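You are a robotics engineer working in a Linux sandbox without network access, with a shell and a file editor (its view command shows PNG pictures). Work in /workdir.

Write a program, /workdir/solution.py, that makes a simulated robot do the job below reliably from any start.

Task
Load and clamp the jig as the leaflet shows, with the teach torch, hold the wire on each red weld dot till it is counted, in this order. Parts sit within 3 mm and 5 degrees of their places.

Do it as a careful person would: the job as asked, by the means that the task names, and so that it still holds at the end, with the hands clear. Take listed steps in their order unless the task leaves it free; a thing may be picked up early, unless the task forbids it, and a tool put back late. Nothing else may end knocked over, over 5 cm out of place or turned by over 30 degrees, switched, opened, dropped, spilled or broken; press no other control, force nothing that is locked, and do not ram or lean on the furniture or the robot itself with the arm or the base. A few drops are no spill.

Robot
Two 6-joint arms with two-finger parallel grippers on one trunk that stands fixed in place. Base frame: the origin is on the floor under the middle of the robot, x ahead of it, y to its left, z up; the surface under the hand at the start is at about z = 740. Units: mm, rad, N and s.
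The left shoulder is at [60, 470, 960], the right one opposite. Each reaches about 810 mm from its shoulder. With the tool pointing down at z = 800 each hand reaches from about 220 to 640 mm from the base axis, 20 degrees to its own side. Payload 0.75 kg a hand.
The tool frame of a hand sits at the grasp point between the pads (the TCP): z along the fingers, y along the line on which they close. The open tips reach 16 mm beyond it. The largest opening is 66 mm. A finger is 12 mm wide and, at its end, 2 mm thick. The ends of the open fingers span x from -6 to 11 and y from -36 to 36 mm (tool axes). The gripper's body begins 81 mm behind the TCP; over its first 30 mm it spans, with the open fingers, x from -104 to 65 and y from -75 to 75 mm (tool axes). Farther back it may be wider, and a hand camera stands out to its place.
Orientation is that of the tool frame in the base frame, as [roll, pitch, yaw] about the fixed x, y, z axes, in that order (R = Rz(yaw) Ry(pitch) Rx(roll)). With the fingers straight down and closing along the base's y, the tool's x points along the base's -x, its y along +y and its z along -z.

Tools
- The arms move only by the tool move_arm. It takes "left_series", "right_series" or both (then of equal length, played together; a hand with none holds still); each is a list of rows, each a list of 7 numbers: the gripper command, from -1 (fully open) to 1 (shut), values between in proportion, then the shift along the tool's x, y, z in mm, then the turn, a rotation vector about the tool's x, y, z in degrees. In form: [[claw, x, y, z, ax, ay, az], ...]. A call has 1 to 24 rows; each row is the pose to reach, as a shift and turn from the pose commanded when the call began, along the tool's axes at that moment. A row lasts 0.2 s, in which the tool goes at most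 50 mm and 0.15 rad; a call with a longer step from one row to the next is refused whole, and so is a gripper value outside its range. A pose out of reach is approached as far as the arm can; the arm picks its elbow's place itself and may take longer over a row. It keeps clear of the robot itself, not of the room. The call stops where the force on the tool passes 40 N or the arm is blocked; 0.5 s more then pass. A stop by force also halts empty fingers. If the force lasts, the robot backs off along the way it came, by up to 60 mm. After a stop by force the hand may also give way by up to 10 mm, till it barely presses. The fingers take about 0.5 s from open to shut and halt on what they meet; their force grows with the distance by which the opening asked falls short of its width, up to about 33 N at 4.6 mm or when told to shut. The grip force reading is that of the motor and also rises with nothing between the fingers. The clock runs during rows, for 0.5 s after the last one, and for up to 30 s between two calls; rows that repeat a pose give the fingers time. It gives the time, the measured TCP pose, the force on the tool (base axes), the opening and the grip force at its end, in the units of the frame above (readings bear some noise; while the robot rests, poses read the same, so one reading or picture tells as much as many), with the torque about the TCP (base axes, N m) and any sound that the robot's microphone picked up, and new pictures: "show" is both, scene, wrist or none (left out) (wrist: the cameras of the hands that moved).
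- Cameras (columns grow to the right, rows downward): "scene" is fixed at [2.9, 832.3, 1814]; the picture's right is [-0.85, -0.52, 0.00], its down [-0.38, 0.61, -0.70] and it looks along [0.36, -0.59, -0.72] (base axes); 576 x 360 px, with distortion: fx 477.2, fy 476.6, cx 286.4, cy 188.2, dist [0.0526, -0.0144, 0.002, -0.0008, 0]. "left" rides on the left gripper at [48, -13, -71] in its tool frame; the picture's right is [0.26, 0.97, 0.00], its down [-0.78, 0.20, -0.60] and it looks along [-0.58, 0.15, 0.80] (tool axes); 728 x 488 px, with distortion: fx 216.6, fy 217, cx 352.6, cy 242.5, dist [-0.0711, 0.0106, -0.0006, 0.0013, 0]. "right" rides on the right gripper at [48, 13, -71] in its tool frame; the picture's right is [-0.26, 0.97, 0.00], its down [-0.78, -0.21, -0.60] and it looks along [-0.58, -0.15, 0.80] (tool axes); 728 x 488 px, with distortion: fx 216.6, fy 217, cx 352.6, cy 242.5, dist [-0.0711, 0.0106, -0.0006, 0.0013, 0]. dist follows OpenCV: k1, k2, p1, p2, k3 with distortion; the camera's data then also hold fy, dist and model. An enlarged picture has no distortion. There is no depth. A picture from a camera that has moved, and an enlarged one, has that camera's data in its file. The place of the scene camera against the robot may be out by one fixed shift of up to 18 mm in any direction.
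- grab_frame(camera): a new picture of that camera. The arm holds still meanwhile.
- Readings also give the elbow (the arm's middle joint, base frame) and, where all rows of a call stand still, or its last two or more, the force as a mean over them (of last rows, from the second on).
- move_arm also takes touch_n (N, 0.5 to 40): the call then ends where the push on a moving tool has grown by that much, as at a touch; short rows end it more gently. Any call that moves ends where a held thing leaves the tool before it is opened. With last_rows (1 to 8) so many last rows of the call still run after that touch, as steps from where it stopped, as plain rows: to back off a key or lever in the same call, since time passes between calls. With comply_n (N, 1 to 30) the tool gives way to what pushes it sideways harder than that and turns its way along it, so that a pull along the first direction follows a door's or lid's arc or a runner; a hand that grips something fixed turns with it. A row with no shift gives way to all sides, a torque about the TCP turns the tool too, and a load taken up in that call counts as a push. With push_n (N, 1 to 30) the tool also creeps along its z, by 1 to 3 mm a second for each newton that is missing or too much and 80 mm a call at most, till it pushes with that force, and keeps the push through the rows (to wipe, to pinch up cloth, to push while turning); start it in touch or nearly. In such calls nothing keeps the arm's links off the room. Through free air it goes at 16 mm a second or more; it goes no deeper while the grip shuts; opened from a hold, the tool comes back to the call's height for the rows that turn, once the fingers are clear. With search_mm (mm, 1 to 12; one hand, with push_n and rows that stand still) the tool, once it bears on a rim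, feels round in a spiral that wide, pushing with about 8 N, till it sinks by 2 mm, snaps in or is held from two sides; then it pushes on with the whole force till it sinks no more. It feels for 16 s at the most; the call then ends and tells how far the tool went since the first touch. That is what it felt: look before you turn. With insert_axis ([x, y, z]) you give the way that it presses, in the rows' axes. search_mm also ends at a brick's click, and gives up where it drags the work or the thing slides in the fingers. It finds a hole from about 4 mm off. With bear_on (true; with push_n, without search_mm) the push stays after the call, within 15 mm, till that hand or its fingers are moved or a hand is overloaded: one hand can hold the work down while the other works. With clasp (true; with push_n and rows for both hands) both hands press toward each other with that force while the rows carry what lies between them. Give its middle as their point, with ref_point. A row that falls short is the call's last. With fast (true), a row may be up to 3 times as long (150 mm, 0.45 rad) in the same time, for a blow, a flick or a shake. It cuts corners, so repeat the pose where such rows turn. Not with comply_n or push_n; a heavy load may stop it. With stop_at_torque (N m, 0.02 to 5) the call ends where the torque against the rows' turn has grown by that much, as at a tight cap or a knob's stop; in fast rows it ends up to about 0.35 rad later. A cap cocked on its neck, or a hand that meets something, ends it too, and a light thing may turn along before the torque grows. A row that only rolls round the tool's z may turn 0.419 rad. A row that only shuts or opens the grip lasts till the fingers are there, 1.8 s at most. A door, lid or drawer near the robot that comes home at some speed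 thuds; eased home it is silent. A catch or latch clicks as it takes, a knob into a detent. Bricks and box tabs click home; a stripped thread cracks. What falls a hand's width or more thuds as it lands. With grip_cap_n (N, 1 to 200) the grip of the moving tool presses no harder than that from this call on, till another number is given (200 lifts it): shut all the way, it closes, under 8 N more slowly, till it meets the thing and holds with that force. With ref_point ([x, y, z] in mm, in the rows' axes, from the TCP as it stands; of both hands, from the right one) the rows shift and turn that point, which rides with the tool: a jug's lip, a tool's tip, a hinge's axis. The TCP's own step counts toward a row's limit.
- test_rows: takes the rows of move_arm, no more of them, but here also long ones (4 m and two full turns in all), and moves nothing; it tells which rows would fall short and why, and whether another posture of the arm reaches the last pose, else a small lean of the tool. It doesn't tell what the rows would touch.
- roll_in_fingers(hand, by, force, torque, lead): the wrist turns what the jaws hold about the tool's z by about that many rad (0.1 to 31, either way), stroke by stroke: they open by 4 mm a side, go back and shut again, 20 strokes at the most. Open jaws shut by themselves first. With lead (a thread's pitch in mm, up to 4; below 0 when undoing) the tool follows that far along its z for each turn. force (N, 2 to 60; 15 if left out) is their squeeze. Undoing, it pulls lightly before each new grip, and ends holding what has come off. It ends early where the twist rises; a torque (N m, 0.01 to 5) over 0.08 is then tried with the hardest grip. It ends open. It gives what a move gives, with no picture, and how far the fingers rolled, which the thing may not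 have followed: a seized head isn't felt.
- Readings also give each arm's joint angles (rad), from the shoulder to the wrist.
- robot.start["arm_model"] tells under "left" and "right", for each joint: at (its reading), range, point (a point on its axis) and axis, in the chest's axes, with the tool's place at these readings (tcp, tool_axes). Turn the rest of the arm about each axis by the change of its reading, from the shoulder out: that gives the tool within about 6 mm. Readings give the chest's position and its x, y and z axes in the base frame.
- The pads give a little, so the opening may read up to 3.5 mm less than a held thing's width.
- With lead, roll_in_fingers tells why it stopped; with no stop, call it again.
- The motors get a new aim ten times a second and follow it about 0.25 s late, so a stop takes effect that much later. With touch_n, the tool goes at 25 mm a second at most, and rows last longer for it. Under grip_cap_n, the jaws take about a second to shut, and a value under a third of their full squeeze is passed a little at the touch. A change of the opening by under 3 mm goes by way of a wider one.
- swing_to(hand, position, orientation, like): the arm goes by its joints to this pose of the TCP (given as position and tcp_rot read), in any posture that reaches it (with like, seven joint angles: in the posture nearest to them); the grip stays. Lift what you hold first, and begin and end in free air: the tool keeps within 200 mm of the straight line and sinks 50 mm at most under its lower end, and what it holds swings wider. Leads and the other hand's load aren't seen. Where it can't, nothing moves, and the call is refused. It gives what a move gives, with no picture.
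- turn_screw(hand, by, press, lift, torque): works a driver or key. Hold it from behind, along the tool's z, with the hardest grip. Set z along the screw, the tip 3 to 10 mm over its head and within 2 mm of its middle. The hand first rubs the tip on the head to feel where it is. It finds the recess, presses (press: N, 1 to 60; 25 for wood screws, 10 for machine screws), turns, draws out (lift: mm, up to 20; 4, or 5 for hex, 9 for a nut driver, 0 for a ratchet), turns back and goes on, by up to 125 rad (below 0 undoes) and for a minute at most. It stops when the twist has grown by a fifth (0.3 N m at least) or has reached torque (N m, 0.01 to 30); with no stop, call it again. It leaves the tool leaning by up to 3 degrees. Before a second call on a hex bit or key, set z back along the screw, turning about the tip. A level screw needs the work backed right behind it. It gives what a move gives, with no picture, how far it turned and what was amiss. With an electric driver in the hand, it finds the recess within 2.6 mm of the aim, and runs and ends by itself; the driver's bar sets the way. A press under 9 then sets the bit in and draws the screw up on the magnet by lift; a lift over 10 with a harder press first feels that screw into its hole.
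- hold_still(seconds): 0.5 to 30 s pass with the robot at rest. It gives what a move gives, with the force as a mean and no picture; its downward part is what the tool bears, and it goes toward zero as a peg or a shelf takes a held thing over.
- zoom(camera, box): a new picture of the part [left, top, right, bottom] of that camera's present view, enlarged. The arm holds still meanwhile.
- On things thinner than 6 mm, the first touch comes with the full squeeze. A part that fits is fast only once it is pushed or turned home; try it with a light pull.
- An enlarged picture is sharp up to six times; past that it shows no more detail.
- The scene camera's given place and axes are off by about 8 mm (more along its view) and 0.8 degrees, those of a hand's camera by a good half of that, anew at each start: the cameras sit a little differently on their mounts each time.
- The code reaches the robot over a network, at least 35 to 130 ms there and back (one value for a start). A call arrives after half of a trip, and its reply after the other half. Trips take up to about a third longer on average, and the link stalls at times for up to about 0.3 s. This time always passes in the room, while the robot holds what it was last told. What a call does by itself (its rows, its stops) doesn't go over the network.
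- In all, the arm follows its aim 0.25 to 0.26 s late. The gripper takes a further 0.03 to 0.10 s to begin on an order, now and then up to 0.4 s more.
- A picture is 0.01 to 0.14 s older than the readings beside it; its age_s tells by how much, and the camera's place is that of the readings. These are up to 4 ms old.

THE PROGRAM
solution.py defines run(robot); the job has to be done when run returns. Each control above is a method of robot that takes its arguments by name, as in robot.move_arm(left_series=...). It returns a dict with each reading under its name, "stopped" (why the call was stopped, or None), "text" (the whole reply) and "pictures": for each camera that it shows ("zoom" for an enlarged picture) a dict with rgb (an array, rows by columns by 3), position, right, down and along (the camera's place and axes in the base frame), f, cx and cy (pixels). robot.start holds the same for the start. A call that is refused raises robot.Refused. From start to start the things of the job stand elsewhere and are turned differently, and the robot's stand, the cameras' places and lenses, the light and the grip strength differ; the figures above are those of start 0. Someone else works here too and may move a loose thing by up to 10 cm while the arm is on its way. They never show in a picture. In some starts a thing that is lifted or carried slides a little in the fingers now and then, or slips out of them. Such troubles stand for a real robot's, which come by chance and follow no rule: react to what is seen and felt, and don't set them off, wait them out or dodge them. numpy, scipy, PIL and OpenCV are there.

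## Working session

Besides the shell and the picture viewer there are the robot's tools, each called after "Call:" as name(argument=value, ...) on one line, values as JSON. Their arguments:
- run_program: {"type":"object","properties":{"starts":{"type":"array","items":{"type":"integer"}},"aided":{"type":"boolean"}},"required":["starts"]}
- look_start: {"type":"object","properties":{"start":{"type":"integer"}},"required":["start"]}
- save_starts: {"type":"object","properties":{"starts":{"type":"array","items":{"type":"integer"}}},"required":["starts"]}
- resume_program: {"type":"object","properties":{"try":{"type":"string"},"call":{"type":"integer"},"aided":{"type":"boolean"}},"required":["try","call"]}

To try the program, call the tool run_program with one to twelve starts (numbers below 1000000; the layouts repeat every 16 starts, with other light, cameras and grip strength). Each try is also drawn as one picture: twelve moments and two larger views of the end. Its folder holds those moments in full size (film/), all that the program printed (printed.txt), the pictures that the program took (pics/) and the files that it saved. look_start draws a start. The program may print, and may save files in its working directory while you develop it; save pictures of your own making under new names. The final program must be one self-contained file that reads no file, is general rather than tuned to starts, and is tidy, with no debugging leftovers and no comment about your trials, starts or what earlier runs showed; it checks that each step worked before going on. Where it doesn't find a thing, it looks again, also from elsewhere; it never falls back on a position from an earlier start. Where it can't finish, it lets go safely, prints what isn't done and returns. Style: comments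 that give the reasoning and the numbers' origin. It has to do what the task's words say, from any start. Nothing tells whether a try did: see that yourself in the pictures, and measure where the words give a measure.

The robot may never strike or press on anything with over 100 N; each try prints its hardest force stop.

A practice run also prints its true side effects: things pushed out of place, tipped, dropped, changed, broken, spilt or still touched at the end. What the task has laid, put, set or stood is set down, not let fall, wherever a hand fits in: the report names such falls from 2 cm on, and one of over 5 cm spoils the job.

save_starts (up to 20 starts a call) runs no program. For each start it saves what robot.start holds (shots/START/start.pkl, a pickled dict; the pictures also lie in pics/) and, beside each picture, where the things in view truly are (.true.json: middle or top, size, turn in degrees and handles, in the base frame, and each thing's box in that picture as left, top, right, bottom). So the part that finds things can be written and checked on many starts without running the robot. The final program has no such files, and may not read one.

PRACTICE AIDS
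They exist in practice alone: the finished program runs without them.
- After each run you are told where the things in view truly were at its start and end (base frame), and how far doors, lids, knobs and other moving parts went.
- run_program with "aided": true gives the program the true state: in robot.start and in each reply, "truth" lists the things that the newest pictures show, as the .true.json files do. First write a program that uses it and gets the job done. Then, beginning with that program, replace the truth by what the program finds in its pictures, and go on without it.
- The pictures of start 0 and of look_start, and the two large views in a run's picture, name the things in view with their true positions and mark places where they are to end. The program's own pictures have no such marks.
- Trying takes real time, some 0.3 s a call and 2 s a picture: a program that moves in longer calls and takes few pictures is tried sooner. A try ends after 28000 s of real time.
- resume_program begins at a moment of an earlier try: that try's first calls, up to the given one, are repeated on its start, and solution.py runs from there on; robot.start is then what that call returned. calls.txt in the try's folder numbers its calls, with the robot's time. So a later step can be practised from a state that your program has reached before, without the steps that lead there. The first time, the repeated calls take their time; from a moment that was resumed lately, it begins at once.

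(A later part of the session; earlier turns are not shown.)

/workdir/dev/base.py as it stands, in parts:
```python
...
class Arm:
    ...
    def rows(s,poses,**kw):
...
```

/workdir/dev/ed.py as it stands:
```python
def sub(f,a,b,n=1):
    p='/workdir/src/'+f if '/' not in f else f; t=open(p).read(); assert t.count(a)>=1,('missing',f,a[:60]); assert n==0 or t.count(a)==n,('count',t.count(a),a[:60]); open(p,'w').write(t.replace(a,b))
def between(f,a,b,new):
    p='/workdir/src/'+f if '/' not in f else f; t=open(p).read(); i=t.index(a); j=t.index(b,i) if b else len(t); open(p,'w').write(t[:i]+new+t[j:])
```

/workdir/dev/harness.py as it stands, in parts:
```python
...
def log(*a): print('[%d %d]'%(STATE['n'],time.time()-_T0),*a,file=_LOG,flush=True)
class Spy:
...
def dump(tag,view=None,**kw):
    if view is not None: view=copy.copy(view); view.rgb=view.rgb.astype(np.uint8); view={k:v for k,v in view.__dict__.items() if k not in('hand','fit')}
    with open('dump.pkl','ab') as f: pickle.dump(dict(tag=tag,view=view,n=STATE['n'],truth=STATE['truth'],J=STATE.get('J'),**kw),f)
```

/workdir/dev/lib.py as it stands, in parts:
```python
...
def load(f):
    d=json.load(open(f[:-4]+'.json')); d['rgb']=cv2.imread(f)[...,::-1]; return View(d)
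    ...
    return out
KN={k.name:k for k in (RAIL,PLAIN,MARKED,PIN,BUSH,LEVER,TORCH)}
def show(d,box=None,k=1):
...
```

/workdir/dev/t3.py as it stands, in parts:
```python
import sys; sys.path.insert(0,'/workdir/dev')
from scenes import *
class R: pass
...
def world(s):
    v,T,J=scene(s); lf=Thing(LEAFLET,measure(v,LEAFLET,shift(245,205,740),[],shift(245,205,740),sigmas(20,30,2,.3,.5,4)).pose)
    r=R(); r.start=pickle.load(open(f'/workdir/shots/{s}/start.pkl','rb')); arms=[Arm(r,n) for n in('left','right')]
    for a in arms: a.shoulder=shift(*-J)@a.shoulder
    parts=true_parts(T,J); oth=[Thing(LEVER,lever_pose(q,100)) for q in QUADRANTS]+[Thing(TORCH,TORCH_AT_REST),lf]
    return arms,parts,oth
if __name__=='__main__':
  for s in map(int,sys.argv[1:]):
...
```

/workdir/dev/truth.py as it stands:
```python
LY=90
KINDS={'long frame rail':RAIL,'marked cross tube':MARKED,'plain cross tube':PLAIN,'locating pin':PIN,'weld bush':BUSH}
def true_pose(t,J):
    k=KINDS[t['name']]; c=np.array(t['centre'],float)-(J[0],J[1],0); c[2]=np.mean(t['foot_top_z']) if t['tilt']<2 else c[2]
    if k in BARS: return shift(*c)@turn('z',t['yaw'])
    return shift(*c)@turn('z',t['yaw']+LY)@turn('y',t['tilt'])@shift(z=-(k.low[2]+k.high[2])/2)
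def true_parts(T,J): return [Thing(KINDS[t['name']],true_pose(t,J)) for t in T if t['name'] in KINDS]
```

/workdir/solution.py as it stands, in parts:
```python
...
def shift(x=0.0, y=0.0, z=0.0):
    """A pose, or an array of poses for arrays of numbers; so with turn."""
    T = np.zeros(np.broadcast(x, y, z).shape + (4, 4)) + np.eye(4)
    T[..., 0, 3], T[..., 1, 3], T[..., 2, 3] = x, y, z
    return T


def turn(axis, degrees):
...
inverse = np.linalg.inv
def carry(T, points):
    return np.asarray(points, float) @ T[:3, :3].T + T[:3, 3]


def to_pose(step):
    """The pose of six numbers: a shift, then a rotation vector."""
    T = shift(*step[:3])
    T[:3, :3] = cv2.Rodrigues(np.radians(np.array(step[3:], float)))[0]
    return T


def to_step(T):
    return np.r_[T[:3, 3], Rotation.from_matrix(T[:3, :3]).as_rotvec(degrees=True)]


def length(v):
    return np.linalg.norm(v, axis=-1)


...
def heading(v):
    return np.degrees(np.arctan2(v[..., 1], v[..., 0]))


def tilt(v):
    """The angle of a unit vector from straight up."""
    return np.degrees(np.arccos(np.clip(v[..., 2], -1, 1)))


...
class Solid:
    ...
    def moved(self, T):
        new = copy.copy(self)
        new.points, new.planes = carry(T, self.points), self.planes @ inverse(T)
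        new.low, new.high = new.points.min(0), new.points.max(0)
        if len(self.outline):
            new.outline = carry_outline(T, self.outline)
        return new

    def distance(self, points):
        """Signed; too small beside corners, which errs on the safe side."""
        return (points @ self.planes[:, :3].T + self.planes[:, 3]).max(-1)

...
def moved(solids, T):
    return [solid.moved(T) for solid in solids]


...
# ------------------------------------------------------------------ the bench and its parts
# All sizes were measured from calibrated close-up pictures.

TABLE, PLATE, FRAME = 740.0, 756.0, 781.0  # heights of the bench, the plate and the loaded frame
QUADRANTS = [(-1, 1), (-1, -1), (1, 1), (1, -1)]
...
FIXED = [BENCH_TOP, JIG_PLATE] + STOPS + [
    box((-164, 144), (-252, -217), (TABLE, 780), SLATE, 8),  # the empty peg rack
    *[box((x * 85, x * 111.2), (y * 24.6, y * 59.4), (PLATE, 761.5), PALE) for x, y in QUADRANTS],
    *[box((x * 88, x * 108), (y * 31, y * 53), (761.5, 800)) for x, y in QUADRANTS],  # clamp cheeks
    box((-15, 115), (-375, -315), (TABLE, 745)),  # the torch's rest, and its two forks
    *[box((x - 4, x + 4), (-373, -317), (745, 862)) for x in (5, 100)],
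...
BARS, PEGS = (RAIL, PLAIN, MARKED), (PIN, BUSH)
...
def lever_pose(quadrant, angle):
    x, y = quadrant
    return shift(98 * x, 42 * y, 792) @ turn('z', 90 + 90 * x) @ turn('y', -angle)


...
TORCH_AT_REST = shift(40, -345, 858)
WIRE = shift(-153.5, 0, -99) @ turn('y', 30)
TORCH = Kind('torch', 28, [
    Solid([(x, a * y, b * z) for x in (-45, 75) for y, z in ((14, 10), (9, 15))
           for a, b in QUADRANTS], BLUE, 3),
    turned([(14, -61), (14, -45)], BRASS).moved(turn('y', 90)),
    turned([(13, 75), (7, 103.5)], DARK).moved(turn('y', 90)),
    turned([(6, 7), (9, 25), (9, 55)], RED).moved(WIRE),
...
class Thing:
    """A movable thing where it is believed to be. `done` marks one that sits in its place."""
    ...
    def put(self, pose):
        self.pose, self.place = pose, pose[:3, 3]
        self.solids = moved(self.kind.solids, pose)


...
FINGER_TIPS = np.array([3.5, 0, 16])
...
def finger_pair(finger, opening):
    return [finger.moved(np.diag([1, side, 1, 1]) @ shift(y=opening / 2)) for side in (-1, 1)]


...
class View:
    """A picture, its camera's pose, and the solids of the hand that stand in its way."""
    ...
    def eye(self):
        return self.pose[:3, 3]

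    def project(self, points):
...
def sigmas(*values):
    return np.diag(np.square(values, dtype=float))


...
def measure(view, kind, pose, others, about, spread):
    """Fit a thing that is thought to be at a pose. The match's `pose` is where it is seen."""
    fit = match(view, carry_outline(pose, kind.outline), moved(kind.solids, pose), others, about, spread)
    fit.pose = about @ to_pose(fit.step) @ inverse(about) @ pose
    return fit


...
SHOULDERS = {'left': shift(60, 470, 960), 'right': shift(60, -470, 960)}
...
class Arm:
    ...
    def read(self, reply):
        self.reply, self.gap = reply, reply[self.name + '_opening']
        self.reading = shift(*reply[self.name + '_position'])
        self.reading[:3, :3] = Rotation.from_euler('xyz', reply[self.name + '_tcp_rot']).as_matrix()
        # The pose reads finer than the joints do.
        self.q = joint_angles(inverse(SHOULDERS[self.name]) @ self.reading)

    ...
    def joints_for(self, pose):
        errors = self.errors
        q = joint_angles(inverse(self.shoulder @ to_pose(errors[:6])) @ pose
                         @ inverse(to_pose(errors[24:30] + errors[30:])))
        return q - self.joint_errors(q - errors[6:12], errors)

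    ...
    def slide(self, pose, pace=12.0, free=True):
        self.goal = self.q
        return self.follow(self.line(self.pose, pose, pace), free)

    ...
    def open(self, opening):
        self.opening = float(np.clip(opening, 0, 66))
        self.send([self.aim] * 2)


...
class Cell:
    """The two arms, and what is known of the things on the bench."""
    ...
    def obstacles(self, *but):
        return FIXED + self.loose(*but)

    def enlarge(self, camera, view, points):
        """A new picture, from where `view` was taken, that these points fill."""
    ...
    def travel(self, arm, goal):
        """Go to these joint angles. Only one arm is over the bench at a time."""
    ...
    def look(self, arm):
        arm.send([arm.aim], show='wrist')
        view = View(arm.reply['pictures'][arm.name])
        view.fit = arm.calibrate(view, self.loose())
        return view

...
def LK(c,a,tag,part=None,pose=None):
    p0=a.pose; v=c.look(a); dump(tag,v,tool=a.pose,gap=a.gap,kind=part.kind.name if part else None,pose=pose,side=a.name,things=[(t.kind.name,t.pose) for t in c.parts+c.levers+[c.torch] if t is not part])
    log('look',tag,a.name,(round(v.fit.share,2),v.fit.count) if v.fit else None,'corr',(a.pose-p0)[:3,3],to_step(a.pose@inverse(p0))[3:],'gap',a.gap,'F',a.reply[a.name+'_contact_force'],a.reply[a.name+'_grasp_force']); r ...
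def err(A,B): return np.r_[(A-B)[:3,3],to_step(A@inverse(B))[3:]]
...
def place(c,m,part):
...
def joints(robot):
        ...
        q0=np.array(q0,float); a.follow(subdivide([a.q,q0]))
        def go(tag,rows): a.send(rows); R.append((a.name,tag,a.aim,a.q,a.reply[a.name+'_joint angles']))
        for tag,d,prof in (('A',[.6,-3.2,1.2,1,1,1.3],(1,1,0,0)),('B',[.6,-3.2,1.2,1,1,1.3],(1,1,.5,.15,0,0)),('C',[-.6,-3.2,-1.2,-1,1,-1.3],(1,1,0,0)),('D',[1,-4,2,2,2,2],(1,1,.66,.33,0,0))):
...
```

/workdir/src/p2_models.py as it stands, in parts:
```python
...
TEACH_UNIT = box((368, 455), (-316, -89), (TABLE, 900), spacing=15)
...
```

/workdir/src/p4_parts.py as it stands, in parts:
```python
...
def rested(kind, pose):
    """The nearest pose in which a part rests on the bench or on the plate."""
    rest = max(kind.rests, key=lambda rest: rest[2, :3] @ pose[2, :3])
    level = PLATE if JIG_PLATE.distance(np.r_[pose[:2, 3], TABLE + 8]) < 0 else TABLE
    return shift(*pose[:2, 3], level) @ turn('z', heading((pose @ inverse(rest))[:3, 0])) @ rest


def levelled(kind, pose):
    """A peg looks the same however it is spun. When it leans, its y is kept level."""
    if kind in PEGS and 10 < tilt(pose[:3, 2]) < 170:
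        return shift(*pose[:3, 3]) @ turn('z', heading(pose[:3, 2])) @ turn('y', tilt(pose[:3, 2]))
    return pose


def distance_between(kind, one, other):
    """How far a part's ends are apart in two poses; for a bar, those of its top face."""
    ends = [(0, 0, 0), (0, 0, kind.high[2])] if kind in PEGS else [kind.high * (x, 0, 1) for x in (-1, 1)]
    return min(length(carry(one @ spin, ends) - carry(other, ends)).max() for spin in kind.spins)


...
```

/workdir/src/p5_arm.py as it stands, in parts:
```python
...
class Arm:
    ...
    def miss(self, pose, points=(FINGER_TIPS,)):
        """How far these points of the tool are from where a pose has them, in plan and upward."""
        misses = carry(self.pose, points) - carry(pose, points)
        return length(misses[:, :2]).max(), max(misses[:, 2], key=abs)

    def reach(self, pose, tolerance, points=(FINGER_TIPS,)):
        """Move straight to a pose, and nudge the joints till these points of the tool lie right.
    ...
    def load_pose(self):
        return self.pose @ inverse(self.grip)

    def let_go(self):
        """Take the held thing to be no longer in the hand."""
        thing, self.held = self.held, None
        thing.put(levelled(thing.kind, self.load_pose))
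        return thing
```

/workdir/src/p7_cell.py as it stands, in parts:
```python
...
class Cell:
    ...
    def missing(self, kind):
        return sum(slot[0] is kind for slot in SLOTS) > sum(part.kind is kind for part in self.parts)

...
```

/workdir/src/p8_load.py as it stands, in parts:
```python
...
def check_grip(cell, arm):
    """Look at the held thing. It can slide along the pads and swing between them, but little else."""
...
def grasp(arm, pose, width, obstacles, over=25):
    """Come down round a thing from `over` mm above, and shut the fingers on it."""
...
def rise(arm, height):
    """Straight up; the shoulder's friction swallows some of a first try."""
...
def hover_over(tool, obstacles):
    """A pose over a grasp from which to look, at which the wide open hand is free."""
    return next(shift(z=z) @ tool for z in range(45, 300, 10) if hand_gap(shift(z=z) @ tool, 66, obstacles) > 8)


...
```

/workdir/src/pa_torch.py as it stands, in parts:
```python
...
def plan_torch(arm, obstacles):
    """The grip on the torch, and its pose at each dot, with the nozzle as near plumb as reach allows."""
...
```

```bash
cd /workdir && cat > dev/mock.py <<'E'
# crude kinematic mock, only to catch python errors. usage: mock.py layout mode [slip call numbers]
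import sys,os; sys.path.insert(0,'/workdir/dev')
import lib as M, numpy as np, pickle, cv2
from lib import shift,turn,inverse,carry,Thing,length,Rotation
from t3 import world
class Mock:
    class Refused(Exception): pass
    def __init__(s,lay,slips=()):
        arms,s.parts,s.oth=world(lay); s.st=pickle.load(open(f'/workdir/shots/{lay}/start.pkl','rb')); s.J=M.SHOULDERS['left']@inverse(arms[0].shoulder); s.Ji=inverse(s.J)
        s.T={a.name:a.reading.copy() for a in arms}; s.gap={n:66. for n in s.T}; s.held={}; s.n=0; s.slips=slips; s.rng=np.random.default_rng(lay); s.carried=0; s.t=0
        s.mount={n:inverse(s.T[n])@M.View(s.st['pictures'][n]).pose for n in s.T}; s.start=s.rep(['left','right','scene'])
    def rep(s,cams=(),stopped=None):
        r=dict(stopped=stopped,text='',time=s.t,pictures={c:s.pic(c) for c in cams})
        for n,T in s.T.items(): r.update({n+'_position':T[:3,3].tolist(),n+'_tcp_rot':Rotation.from_matrix(T[:3,:3]).as_euler('xyz').tolist(),n+'_opening':s.gap[n],n+'_joint angles':[0]*7,n+'_contact_force':[0,0,0],n+'_grasp_force':0})
        return r
    def pic(s,c,b=None):
        p=dict(s.st['pictures'][c]); P=M.View(p).pose if c=='scene' else s.T[c]@s.mount[c]
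        p.update(position=P[:3,3],right=P[:3,0],down=P[:3,1],along=P[:3,2],dist=np.zeros(5)); h,w=p['rgb'].shape[:2]
        if b: k=w/(b[2]-b[0]); p.update(f=p['f']*k,fy=p['fy']*k,cx=(p['cx']-b[0])*k,cy=(p['cy']-b[1])*k)
        v=M.View(p); v.pose=s.Ji@P; u=np.stack(np.meshgrid(np.arange(w),np.arange(h)),-1); R=(np.dstack([(u-v.middle)/v.focal,np.ones((h,w))])@v.pose[:3,:3].T).astype(np.float32)
        Z=np.full((h,w),1e9,np.float32); im=np.full((h,w,3),70.,np.float32)
        col={M.BRASS:(200,150,30),M.DARK:(62,62,66),M.BLUE:(50,110,230),M.RED:(210,30,30),M.SLATE:(80,100,125)}
        it=[(x,None,(190,150,100) if x is M.BENCH_TOP else (80,100,125) if x in M.FIXED[-3:] else None) for x in M.FIXED]+[(x,t,None) for t in s.parts+s.oth for x in t.solids]
        if c!='scene': it+=[(x,None,(25,25,25)) for x in M.moved(M.finger_pair(M.FINGER,s.gap[c])+M.finger_pair(M.FINGER_END,s.gap[c]),s.Ji@s.T[c])]
        for x,t,k in it:
            front=carry(inverse(v.pose),x.points)[:,2]>5
            if not front.any(): continue
            px=v.project(x.points); lo,hi=(np.clip(px.min(0)-8,0,v.size).astype(int),np.clip(px.max(0)+9,0,v.size).astype(int)) if front.all() else ((0,0),v.size)
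            sl=np.s_[lo[1]:hi[1],lo[0]:hi[0]]; r=R[sl]
            if not r.size: continue
            rate=r@x.planes[:,:3].T.astype(np.float32)+1e-9; cr=-(x.planes@np.r_[v.eye,1]).astype(np.float32)/rate; en=np.where(rate<0,cr,-1e9); t0=en.max(-1); hit=(t0<np.where(rate>0,cr,1e9).min(-1))&(t0>0)&(t0<Z[sl])
            nz=x.planes[en.argmax(-1)[hit],2][:,None]; k=k or (col.get(tuple(x.outline[0,4])) if len(x.outline) else None)
            C=np.array(k)*(.55+.45*np.maximum(nz,0)**3) if k else np.array((110,88,65))+np.array((100,122,145))*np.maximum(nz,0)**3
            if t and t.kind in M.BARS+(M.BUSH,):
                L=carry(inverse(t.pose),v.eye+r[hit]*t0[hit,None]); X,Y,Zz=abs(L[:,0]),L[:,1],L[:,2]
                C[(np.hypot(X-82*(t.kind is M.RAIL),Y)<{M.RAIL:6.3,M.BUSH:3.8}.get(t.kind,5.3))&(abs(Zz)>11.9)]=35
                if t.kind is M.MARKED: C[(Zz>12.4)&((np.hypot(X-40.5,Y)<3.5)|(abs(X-33)<1)&(abs(Y)<9))]=(210,30,30)
            im[sl][hit]=C; Z[sl][hit]=t0[hit]
        p['rgb']=np.clip(cv2.GaussianBlur(im,(0,0),.7)+s.rng.normal(0,1.5,(h,w,1)),0,255).astype(np.uint8); return p
    def drop(s,n):
        t,_=s.held.pop(n)
        if t.kind in(M.LEVER,M.TORCH): return
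        near=[p for k,p in M.SLOTS if k is t.kind and M.distance_between(k,t.pose,p)<9]; t.put(near[0] if near else M.rested(t.kind,M.levelled(t.kind,t.pose))); return t
    def move_arm(s,show=None,**kw):
        n='left' if 'left_series' in kw else 'right'; rows=np.array(kw[n+'_series']); assert 1<=len(rows)<=24 and abs(rows[:,0]).max()<=1; s.t+=len(rows)*.2+.5
        P=[np.eye(4)]+[M.to_pose(r[1:]) for r in rows]
        for a,b in zip(P,P[1:]): d=M.to_step(inverse(a)@b); assert length(d[:3])<=50 and length(d[3:])<=8.59,d
        s.T[n]=s.T[n]@P[-1]; T=s.Ji@s.T[n]; o=33*(1-rows[-1,0]); stop=None
        if n in s.held:
            t,g=s.held[n]
            if t.kind is M.LEVER: q=M.QUADRANTS[s.oth.index(t)]; t.put(min(M.lever_pose(q,np.arange(101)),key=lambda L:length(carry(L,g)-carry(T,(3.5,0,12)))))
            else: t.put(T@g)
            s.carried+=len(rows)>12
            if o>0: s.drop(n)
            elif len(rows)>12 and s.carried in s.slips and t in s.parts: t.put(t.pose@turn('x',90)); s.drop(n); stop='the held thing left the tool'
        elif o==0 and s.gap[n]>0:
            c=carry(T,(3.5,0,12)); t,x=min(((t,x) for t in s.parts+s.oth for x in t.solids),key=lambda p:p[1].distance(c))
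            if x.distance(c)<1: s.held[n]=(t,carry(inverse(t.pose),c) if t.kind is M.LEVER else inverse(T)@t.pose); s.gap[n]=17 if t.kind is M.LEVER else (x.distance(c+np.outer(np.arange(-33,33,.5),T[:3,1]))<0).sum()/2
        if n not in s.held: s.gap[n]=o
        return s.rep([n] if show else [],stop)
    def swing_to(s,**kw): return s.rep()
    def hold_still(s,seconds): s.t+=seconds; return s.rep()
    def grab_frame(s,camera): return s.rep([camera])
    def zoom(s,camera,box): r=s.rep(); r['pictures']['zoom']=s.pic(camera,box); return r
if __name__=='__main__':
    d='/tmp/mock'+sys.argv[1]; os.makedirs(d,exist_ok=True); os.chdir(d); os.system('rm -f dump.pkl')
    r=Mock(int(sys.argv[1]),[int(x) for x in sys.argv[3:]]); G={'__name__':'sol'}; exec(compile(open('/workdir/solution.py').read(),'/workdir/solution.py','exec'),G)
    if 'L' not in sys.argv[2]: r.parts=[Thing(k,p) for k,p in M.SLOTS]
    if 'STATE' in G: G['STATE']['mode']=sys.argv[2]
    G['run'](r); print('end',[min(round(M.distance_between(k,t.pose,p)) for t in r.parts if t.kind is k) for k,p in M.SLOTS],round(r.t))
E
cat > dev/spy.py <<'E'
# ---- logging wrappers
JOINTS=[]
def err(A,B): return np.r_[(A-B)[:3,3],to_step(A@inverse(B))[3:]]
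def tp(kind,near):
    c=[p for p in true_parts(STATE['truth'],STATE['J']) if p.kind is kind] if 'J' in STATE else []
    if not c: return ''
    mid=(0,0,(kind.low[2]+kind.high[2])/2); P=min(c,key=lambda p:length(carry(p.pose,mid)-carry(near,mid))).pose
    return 'T%s %.0f/%.0f'%(carry(near,mid)-carry(P,mid),tilt(near[:3,2]),tilt(P[:3,2]))
def wrap(o,n,f):
    old=o[n] if isinstance(o,dict) else getattr(o,n); new=lambda *a,**k:f(old,*a,**k)
    o.update({n:new}) if isinstance(o,dict) else setattr(o,n,new)
def _things(c): return [(t.kind.name,next((a.load_pose for a in c.arms if a.held is t),t.pose)) for t in c.parts+c.levers+[c.torch,c.leaflet]]
def _look(old,c,a):
    STATE['cell']=c; v=old(c,a); dump(sys._getframe(2).f_code.co_name,v,tool=a.pose,gap=a.gap,side=a.name,things=_things(c)); return v
def _enl(old,c,cam,view,pts):
    v=old(c,cam,view,pts); a=[a for a in c.arms if a.name==cam]; dump('zoom',v,side=cam,things=_things(c),**(dict(tool=a[0].pose,gap=a[0].gap) if a else {})); return v
def _cal(old,a,v,o):
    p=a.pose; f=old(a,v,o); STATE['cal']='cal(%s %.1f)'%('%.2f'%f.share if f else '-',length((a.pose-p)[:3,3])); return f
def desc(m):
    g=m.grip@shift(*FINGER_TIPS); return '%s%+.0f%s'%(m.arm.name[0],np.degrees(np.arctan2(-g[0,2],-g[2,2])),'@%.0f'%g[0,3] if m.part.kind in BARS else '')
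def _plan(old,arms,part,slots,obs):
    m=old(arms,part,slots,obs); log('MOVE',part.kind.name,part.place.round(),'tilt %.0f'%tilt(part.pose[:3,2]),*((desc(m),'->',m.target[:3,3].round(),'cost %.0f'%m.cost) if m else ['NONE'])); return m
def _best(old,v,k,poses,o): STATE['fit']=old(v,k,poses,o); return STATE['fit']
def _meas(old,*a): f=old(*a); STATE.setdefault('fits',[]).append(f); return f
def _exam(old,c,a,part):
    p=part.pose; STATE['fits']=[]
    try: return old(c,a,part)
    finally: log(' examine',STATE['cal'],'%.2f'%max(f.share for f in STATE['fits'][:2]),'moved %.1f'%distance_between(part.kind,p,part.pose),tp(part.kind,part.pose))
def _grip(old,c,a):
    p=a.load_pose; k=a.held.kind; STATE['fits']=[]; r=old(c,a); log(' grip',STATE['cal'],'%.2f/%d'%(max(f.share for f in STATE['fits']),len(STATE['fits'])),'moved %.1f'%distance_between(k,p,a.load_pose),a.load_pose[:3,3],tp(k,a.load_pose)); return r
def _send(old,a,aims,**k):
    b=a.aim,a.q
    try: return old(a,aims,**k)
    finally: JOINTS.append((a.name,STATE['n'],*b,np.array(list(aims))[-6:],a.q,a.held.kind.name if a.held else None,a.reply[a.name+'_contact_force'],a.pose))
def _reach(old,a,pose,tol,*p):
    n=STATE['n']
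    try: old(a,pose,tol,*p)
    finally:
        if STATE['n']-n>8: log('  reach',STATE['n']-n,np.array(a.miss(pose,*p)),a.q.round())
def _put(old,c,m,s):
    r=old(c,m,s)
    if not r: log(' PUT FAILED')
    return r
def _spot(old,c,a,v):
    had=list(c.parts); n=STATE['n']; old(c,a,v); new=[p for p in c.parts if p not in had]
    if STATE['n']>n: log(' spot',a.name,STATE['cal'],'zooms',STATE['n']-n,*['%s%s%s'%(p.kind.name[:2],p.place[:2].round(),tp(p.kind,p.pose)) for p in new])
def _lever(old,c,a,v,k):
    STATE['fits']=[]; r=old(c,a,v,k); log('lever',QUADRANTS[k],STATE['cal'],'%.1f'%r,'%.2f'%max(f.share for f in STATE['fits']),[t['now'] for t in STATE['truth'] if 'now' in t]); return r
import sys
for _o,_n,_f in ((Cell,'look',_look),(Cell,'enlarge',_enl),(Cell,'spot_parts',_spot),(Arm,'calibrate',_cal),(Arm,'send',_send),(Arm,'reach',_reach)): wrap(_o,_n,_f)
for _n,_f in (('plan_move',_plan),('measure',_meas),('examine',_exam),('check_grip',_grip),('put',_put),('read_lever',_lever)): wrap(globals(),_n,_f)
_print=print
def print(*a,**k): _print(*a,**k) if k else log('PRINT',*a)
def attempt(f,*a):
    try: f(*a); return True
    except Exception: log(traceback.format_exc()[-900:]); _print(traceback.format_exc()[-200:])
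    finally: pickle.dump(JOINTS,open('joints.pkl','wb'))
E
cat > dev/exp3_run.py <<'E'
def _aided(old,c,a,v):
    had=list(c.parts); T=true_parts(STATE['truth'],STATE['J']); old(c,a,v); new=[p for p in c.parts if p not in had]; c.parts=had
    mid=lambda p:carry(p.pose,(0,0,(p.kind.low[2]+p.kind.high[2])/2)); same=lambda p,t,d:p.kind is t.kind and length(mid(p)-mid(t))<d
    for t in T:
        if not c.missing(t.kind) or any(same(p,t,16) for p in c.parts): continue
        ok=[p for p in new if same(p,t,7)]
        if ok: c.parts.append(ok[0])
        elif t.pose[2,2]>.99 and length(t.place-v.eye)<360: c.parts.append(t); log('  AIDED',t.kind.name,t.place)
def torch_test(c):
    L,a=c.arms; grip,poses=plan_torch(a,c.obstacles(c.torch)); log('torch',grip[:3],[(heading(p[:3,0]).round(),tilt((p@WIRE)[:3,2]).round()) for p in poses])
    tt=lambda:[(np.array(t['handles'][0])-STATE['J']*(1,1,0),t['yaw'],t['tilt'],t['foot_top_z']) for t in STATE['truth'] if 'torch' in t['name']]
    a.opening=66; c.travel(a,a.joints_for(hover_over(TORCH_AT_REST@grip,c.obstacles()))); v=c.look(a)
    f=measure(v,TORCH,TORCH_AT_REST,c.obstacles(c.torch),TORCH_AT_REST,sigmas(3,3,3,1,1,1)); log(' seen',STATE['cal'],f.share,f.count,f.step,tt())
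    grasp(a,TORCH_AT_REST@grip,28,c.obstacles(c.torch)); a.held=c.torch; g=inverse(TORCH_AT_REST)@a.pose; a.grip=g@shift(y=inverse(g)[1,3]); log(' gap',a.gap,a.reply['right_grasp_force']); rise(a,35); check_grip(c,a); log(tt())
    def unit_(): c.enlarge('scene',c.scene,TEACH_UNIT.points); 
    unit_()
    for i in (1,3,0,2):
        pose=poses[i]; c.travel(a,a.joints_for(shift(z=30)@pose@a.grip)); check_grip(c,a); log('DOT',i,err(a.load_pose,pose),tt())
        for z in (15,8,4,1,-2):
            a.reach(shift(z=z)@pose@a.grip,1,[carry(inverse(a.grip),WIRE[:3,3])]); r=c.robot.hold_still(seconds=1.5)
            w=c.enlarge('scene',c.scene,carry(a.load_pose,TORCH.points[TORCH.points[:,0]<-40])); f=measure(w,TORCH,a.load_pose,c.obstacles(),a.load_pose,sigmas(2,2,2,1,2,1))
            log(' z',z,'belief',(a.load_pose@WIRE)[:3,3]-DOTS[i],'scene',(f.pose@WIRE)[:3,3]-DOTS[i],'%.2f'%f.share,a.load_pose[:3,3],tt(),a.reply['right_contact_force'],{k:x for k,x in r.items() if not k.startswith(('left','right','chest','text','truth','pict','time','stopped'))})
        unit_(); c.look(a); rise(a,25)
    c.travel(a,a.joints_for(shift(z=35)@TORCH_AT_REST@a.grip)); check_grip(c,a); log(tt()); T=TORCH_AT_REST@a.grip; a.reach(shift(z=20)@T,1.5); a.slide(shift(z=-2)@T,4,False); a.let_go(); a.open(45); rise(a,45); c.look(a); log(tt())
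def run(robot):
    robot=Spy(robot); J=[t['centre'] for t in STATE['truth'] if t['name']=='small weld jig']
    if J: STATE['J']=np.array(J[0]); wrap(Cell,'spot_parts',_aided)
    mode=STATE.get('mode') or ('CT' if J[0][1] in (110,) or J[0][:2]==[530,-90] else 'LCT')
    c=Cell(robot); attempt(c.find_jig)
    for a in c.arms: attempt(c.look_at,a,(0,0,PLATE))
    attempt(c.survey)
    if 'L' in mode and not attempt(load_jig,c): attempt(recover,c)
    if 'C' in mode: attempt(shut_clamps,c)
    if 'T' in mode: attempt(torch_test,c)
    attempt(c.park,*c.arms)
E
sed -i 's/LEVER,TORCH)}/LEVER,TORCH,LEAFLET)}/' dev/lib.py
cat > dev/build <<'E'
#!/bin/sh
cd /workdir; if [ -z "$1" ]; then cat src/p*.py > solution.py; else cat src/p*.py dev/harness.py dev/truth.py dev/spy.py dev/$1.py > solution.py; fi
E
chmod +x dev/build; dev/build exp3_run; sed -i "s#open(f'/workdir/runs/{sys.argv\[1\]}/log.txt')#open((sys.argv[1] if '/' in sys.argv[1] else '/workdir/runs/'+sys.argv[1])+'/log.txt')#" dev/lg
export OMP_NUM_THREADS=1 OPENBLAS_NUM_THREADS=1; (timeout 280 python3 dev/mock.py 1 L 3 > /tmp/o1 2>&1 & timeout 280 python3 dev/mock.py 6 CT > /tmp/o2 2>&1; wait); tail -5 /tmp/o1 /tmp/o2; dev/lg /tmp/mock1 | cut -c1-170 | head -40;  dev/lg /tmp/mock6 | cut -c1-170 | head -30
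```

```text
22 spot right cal(0.74 0.2) zooms 5 pi[-161 -281] bu[0 40] bu[-54 -56] bu[46 -29] bu[-6 -426]
31 spot left cal(- 0.0) zooms 4 ra[-48 271] ra[33 451] pl[-79 204] ma[-138 345]
37 spot right cal(0.79 2.9) zooms 1 pi[169 -90]
51 spot left cal(0.78 0.9) zooms 1 ma[73 359]
68 spot right cal(0.71 0.2) zooms 1
140 Traceback (most recent call last):
 File "/workdir/solution.py", line 1742, in attempt
 try: f(*a); return True
 ~^^^^
 File "/workdir/solution.py", line 1331, in survey
 raise Trouble('no picture shows a %s' % ' or a '.join(lost))
sol.Trouble: no picture shows a pin

186 spot right cal(0.71 0.1) zooms 1
228 spot left cal(0.77 0.1) zooms 1 pi[-156 -259]
228 MOVE bush [46 -29 774] tilt 1 r+10 -> [-165 -90 764] cost 7
233 examine cal(0.76 0.1) 0.88 moved 3.6 
244 grip cal(- 0.0) 0.79/1 moved 0.5 [-165 -90 779.5] 
248 MOVE bush [0 40 766] tilt 80 r-80 -> [-165 150 750] cost 18
253 spot right cal(0.78 0.1) zooms 1 bu[0 40]
253 examine cal(0.78 0.1) 0.66 moved 0.0 
253 PRINT Trying again: the bush is not where it was.
253 MOVE bush [0 40 766] tilt 80 r-80 -> [-165 150 750] cost 18
257 spot right cal(0.78 0.0) zooms 1 bu[0 40]
257 examine cal(0.78 0.0) 0.64 moved 0.0 
257 PRINT Trying again: the bush is not where it was.
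257 MOVE bush [0 40 766] tilt 80 r-80 -> [-165 150 750] cost 18
261 spot right cal(0.78 0.0) zooms 1 bu[0 40]
261 examine cal(0.78 0.0) 0.72 moved 0.0 
261 PRINT Trying again: the bush is not where it was.
261 MOVE bush [0 40 766] tilt 80 r-80 -> [-165 150 750] cost 18
265 spot right cal(0.78 0.0) zooms 1 bu[0 40]
265 examine cal(0.78 0.0) 0.63 moved 0.0 
265 PRINT Trying again: the bush is not where it was.
265 MOVE bush [0 40 766] tilt 80 r-80 -> [-165 150 750] cost 18
269 spot right cal(0.78 0.0) zooms 1 bu[0 40]
269 examine cal(0.78 0.0) 0.67 moved 0.0 
269 PRINT Trying again: the bush is not where it was.
269 MOVE bush [0 40 766] tilt 80 r-80 -> [-165 150 750] cost 18
273 spot right cal(0.78 0.0) zooms 1 bu[0 40]
17 Traceback (most recent call last):
 File "/workdir/solution.py", line 1742, in attempt
 try: f(*a); return True
 ~^^^^
 File "/workdir/solution.py", line 1224, in find_jig
 raise Trouble('the scene camera does not show the jig')
sol.Trouble: the scene camera does not show the jig

tail: option used in invalid context -- 5
```

```bash
cd /workdir && wc -l src/*.py dev/*.py && cat dev/build
```

```text
   190 src/p1_geometry.py
   156 src/p2_models.py
   255 src/p3_vision.py
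   153 src/p4_parts.py
   249 src/p5_arm.py
   162 src/p6_plan.py
   166 src/p7_cell.py
   216 src/p8_load.py
    84 src/p9_clamps.py
    27 src/pa_torch.py
    61 dev/base.py
    26 dev/cam.py
     4 dev/ed.py
    55 dev/exp1.py
    10 dev/exp1_run.py
    44 dev/exp2_run.py
    35 dev/exp3_run.py
    30 dev/fitarm.py
    53 dev/fitbench.py
    45 dev/fitfinger.py
    71 dev/fitjig.py
    22 dev/harness.py
    29 dev/layouts.py
    41 dev/lib.py
    27 dev/meas.py
    70 dev/mock.py
    29 dev/poses.py
    15 dev/scenes.py
    57 dev/spy.py
    32 dev/t3.py
     7 dev/truth.py
  2421 total
#!/bin/sh
cd /workdir; if [ -z "$1" ]; then cat src/p*.py > solution.py; else cat src/p*.py dev/harness.py dev/truth.py dev/spy.py dev/$1.py > solution.py; fi
```

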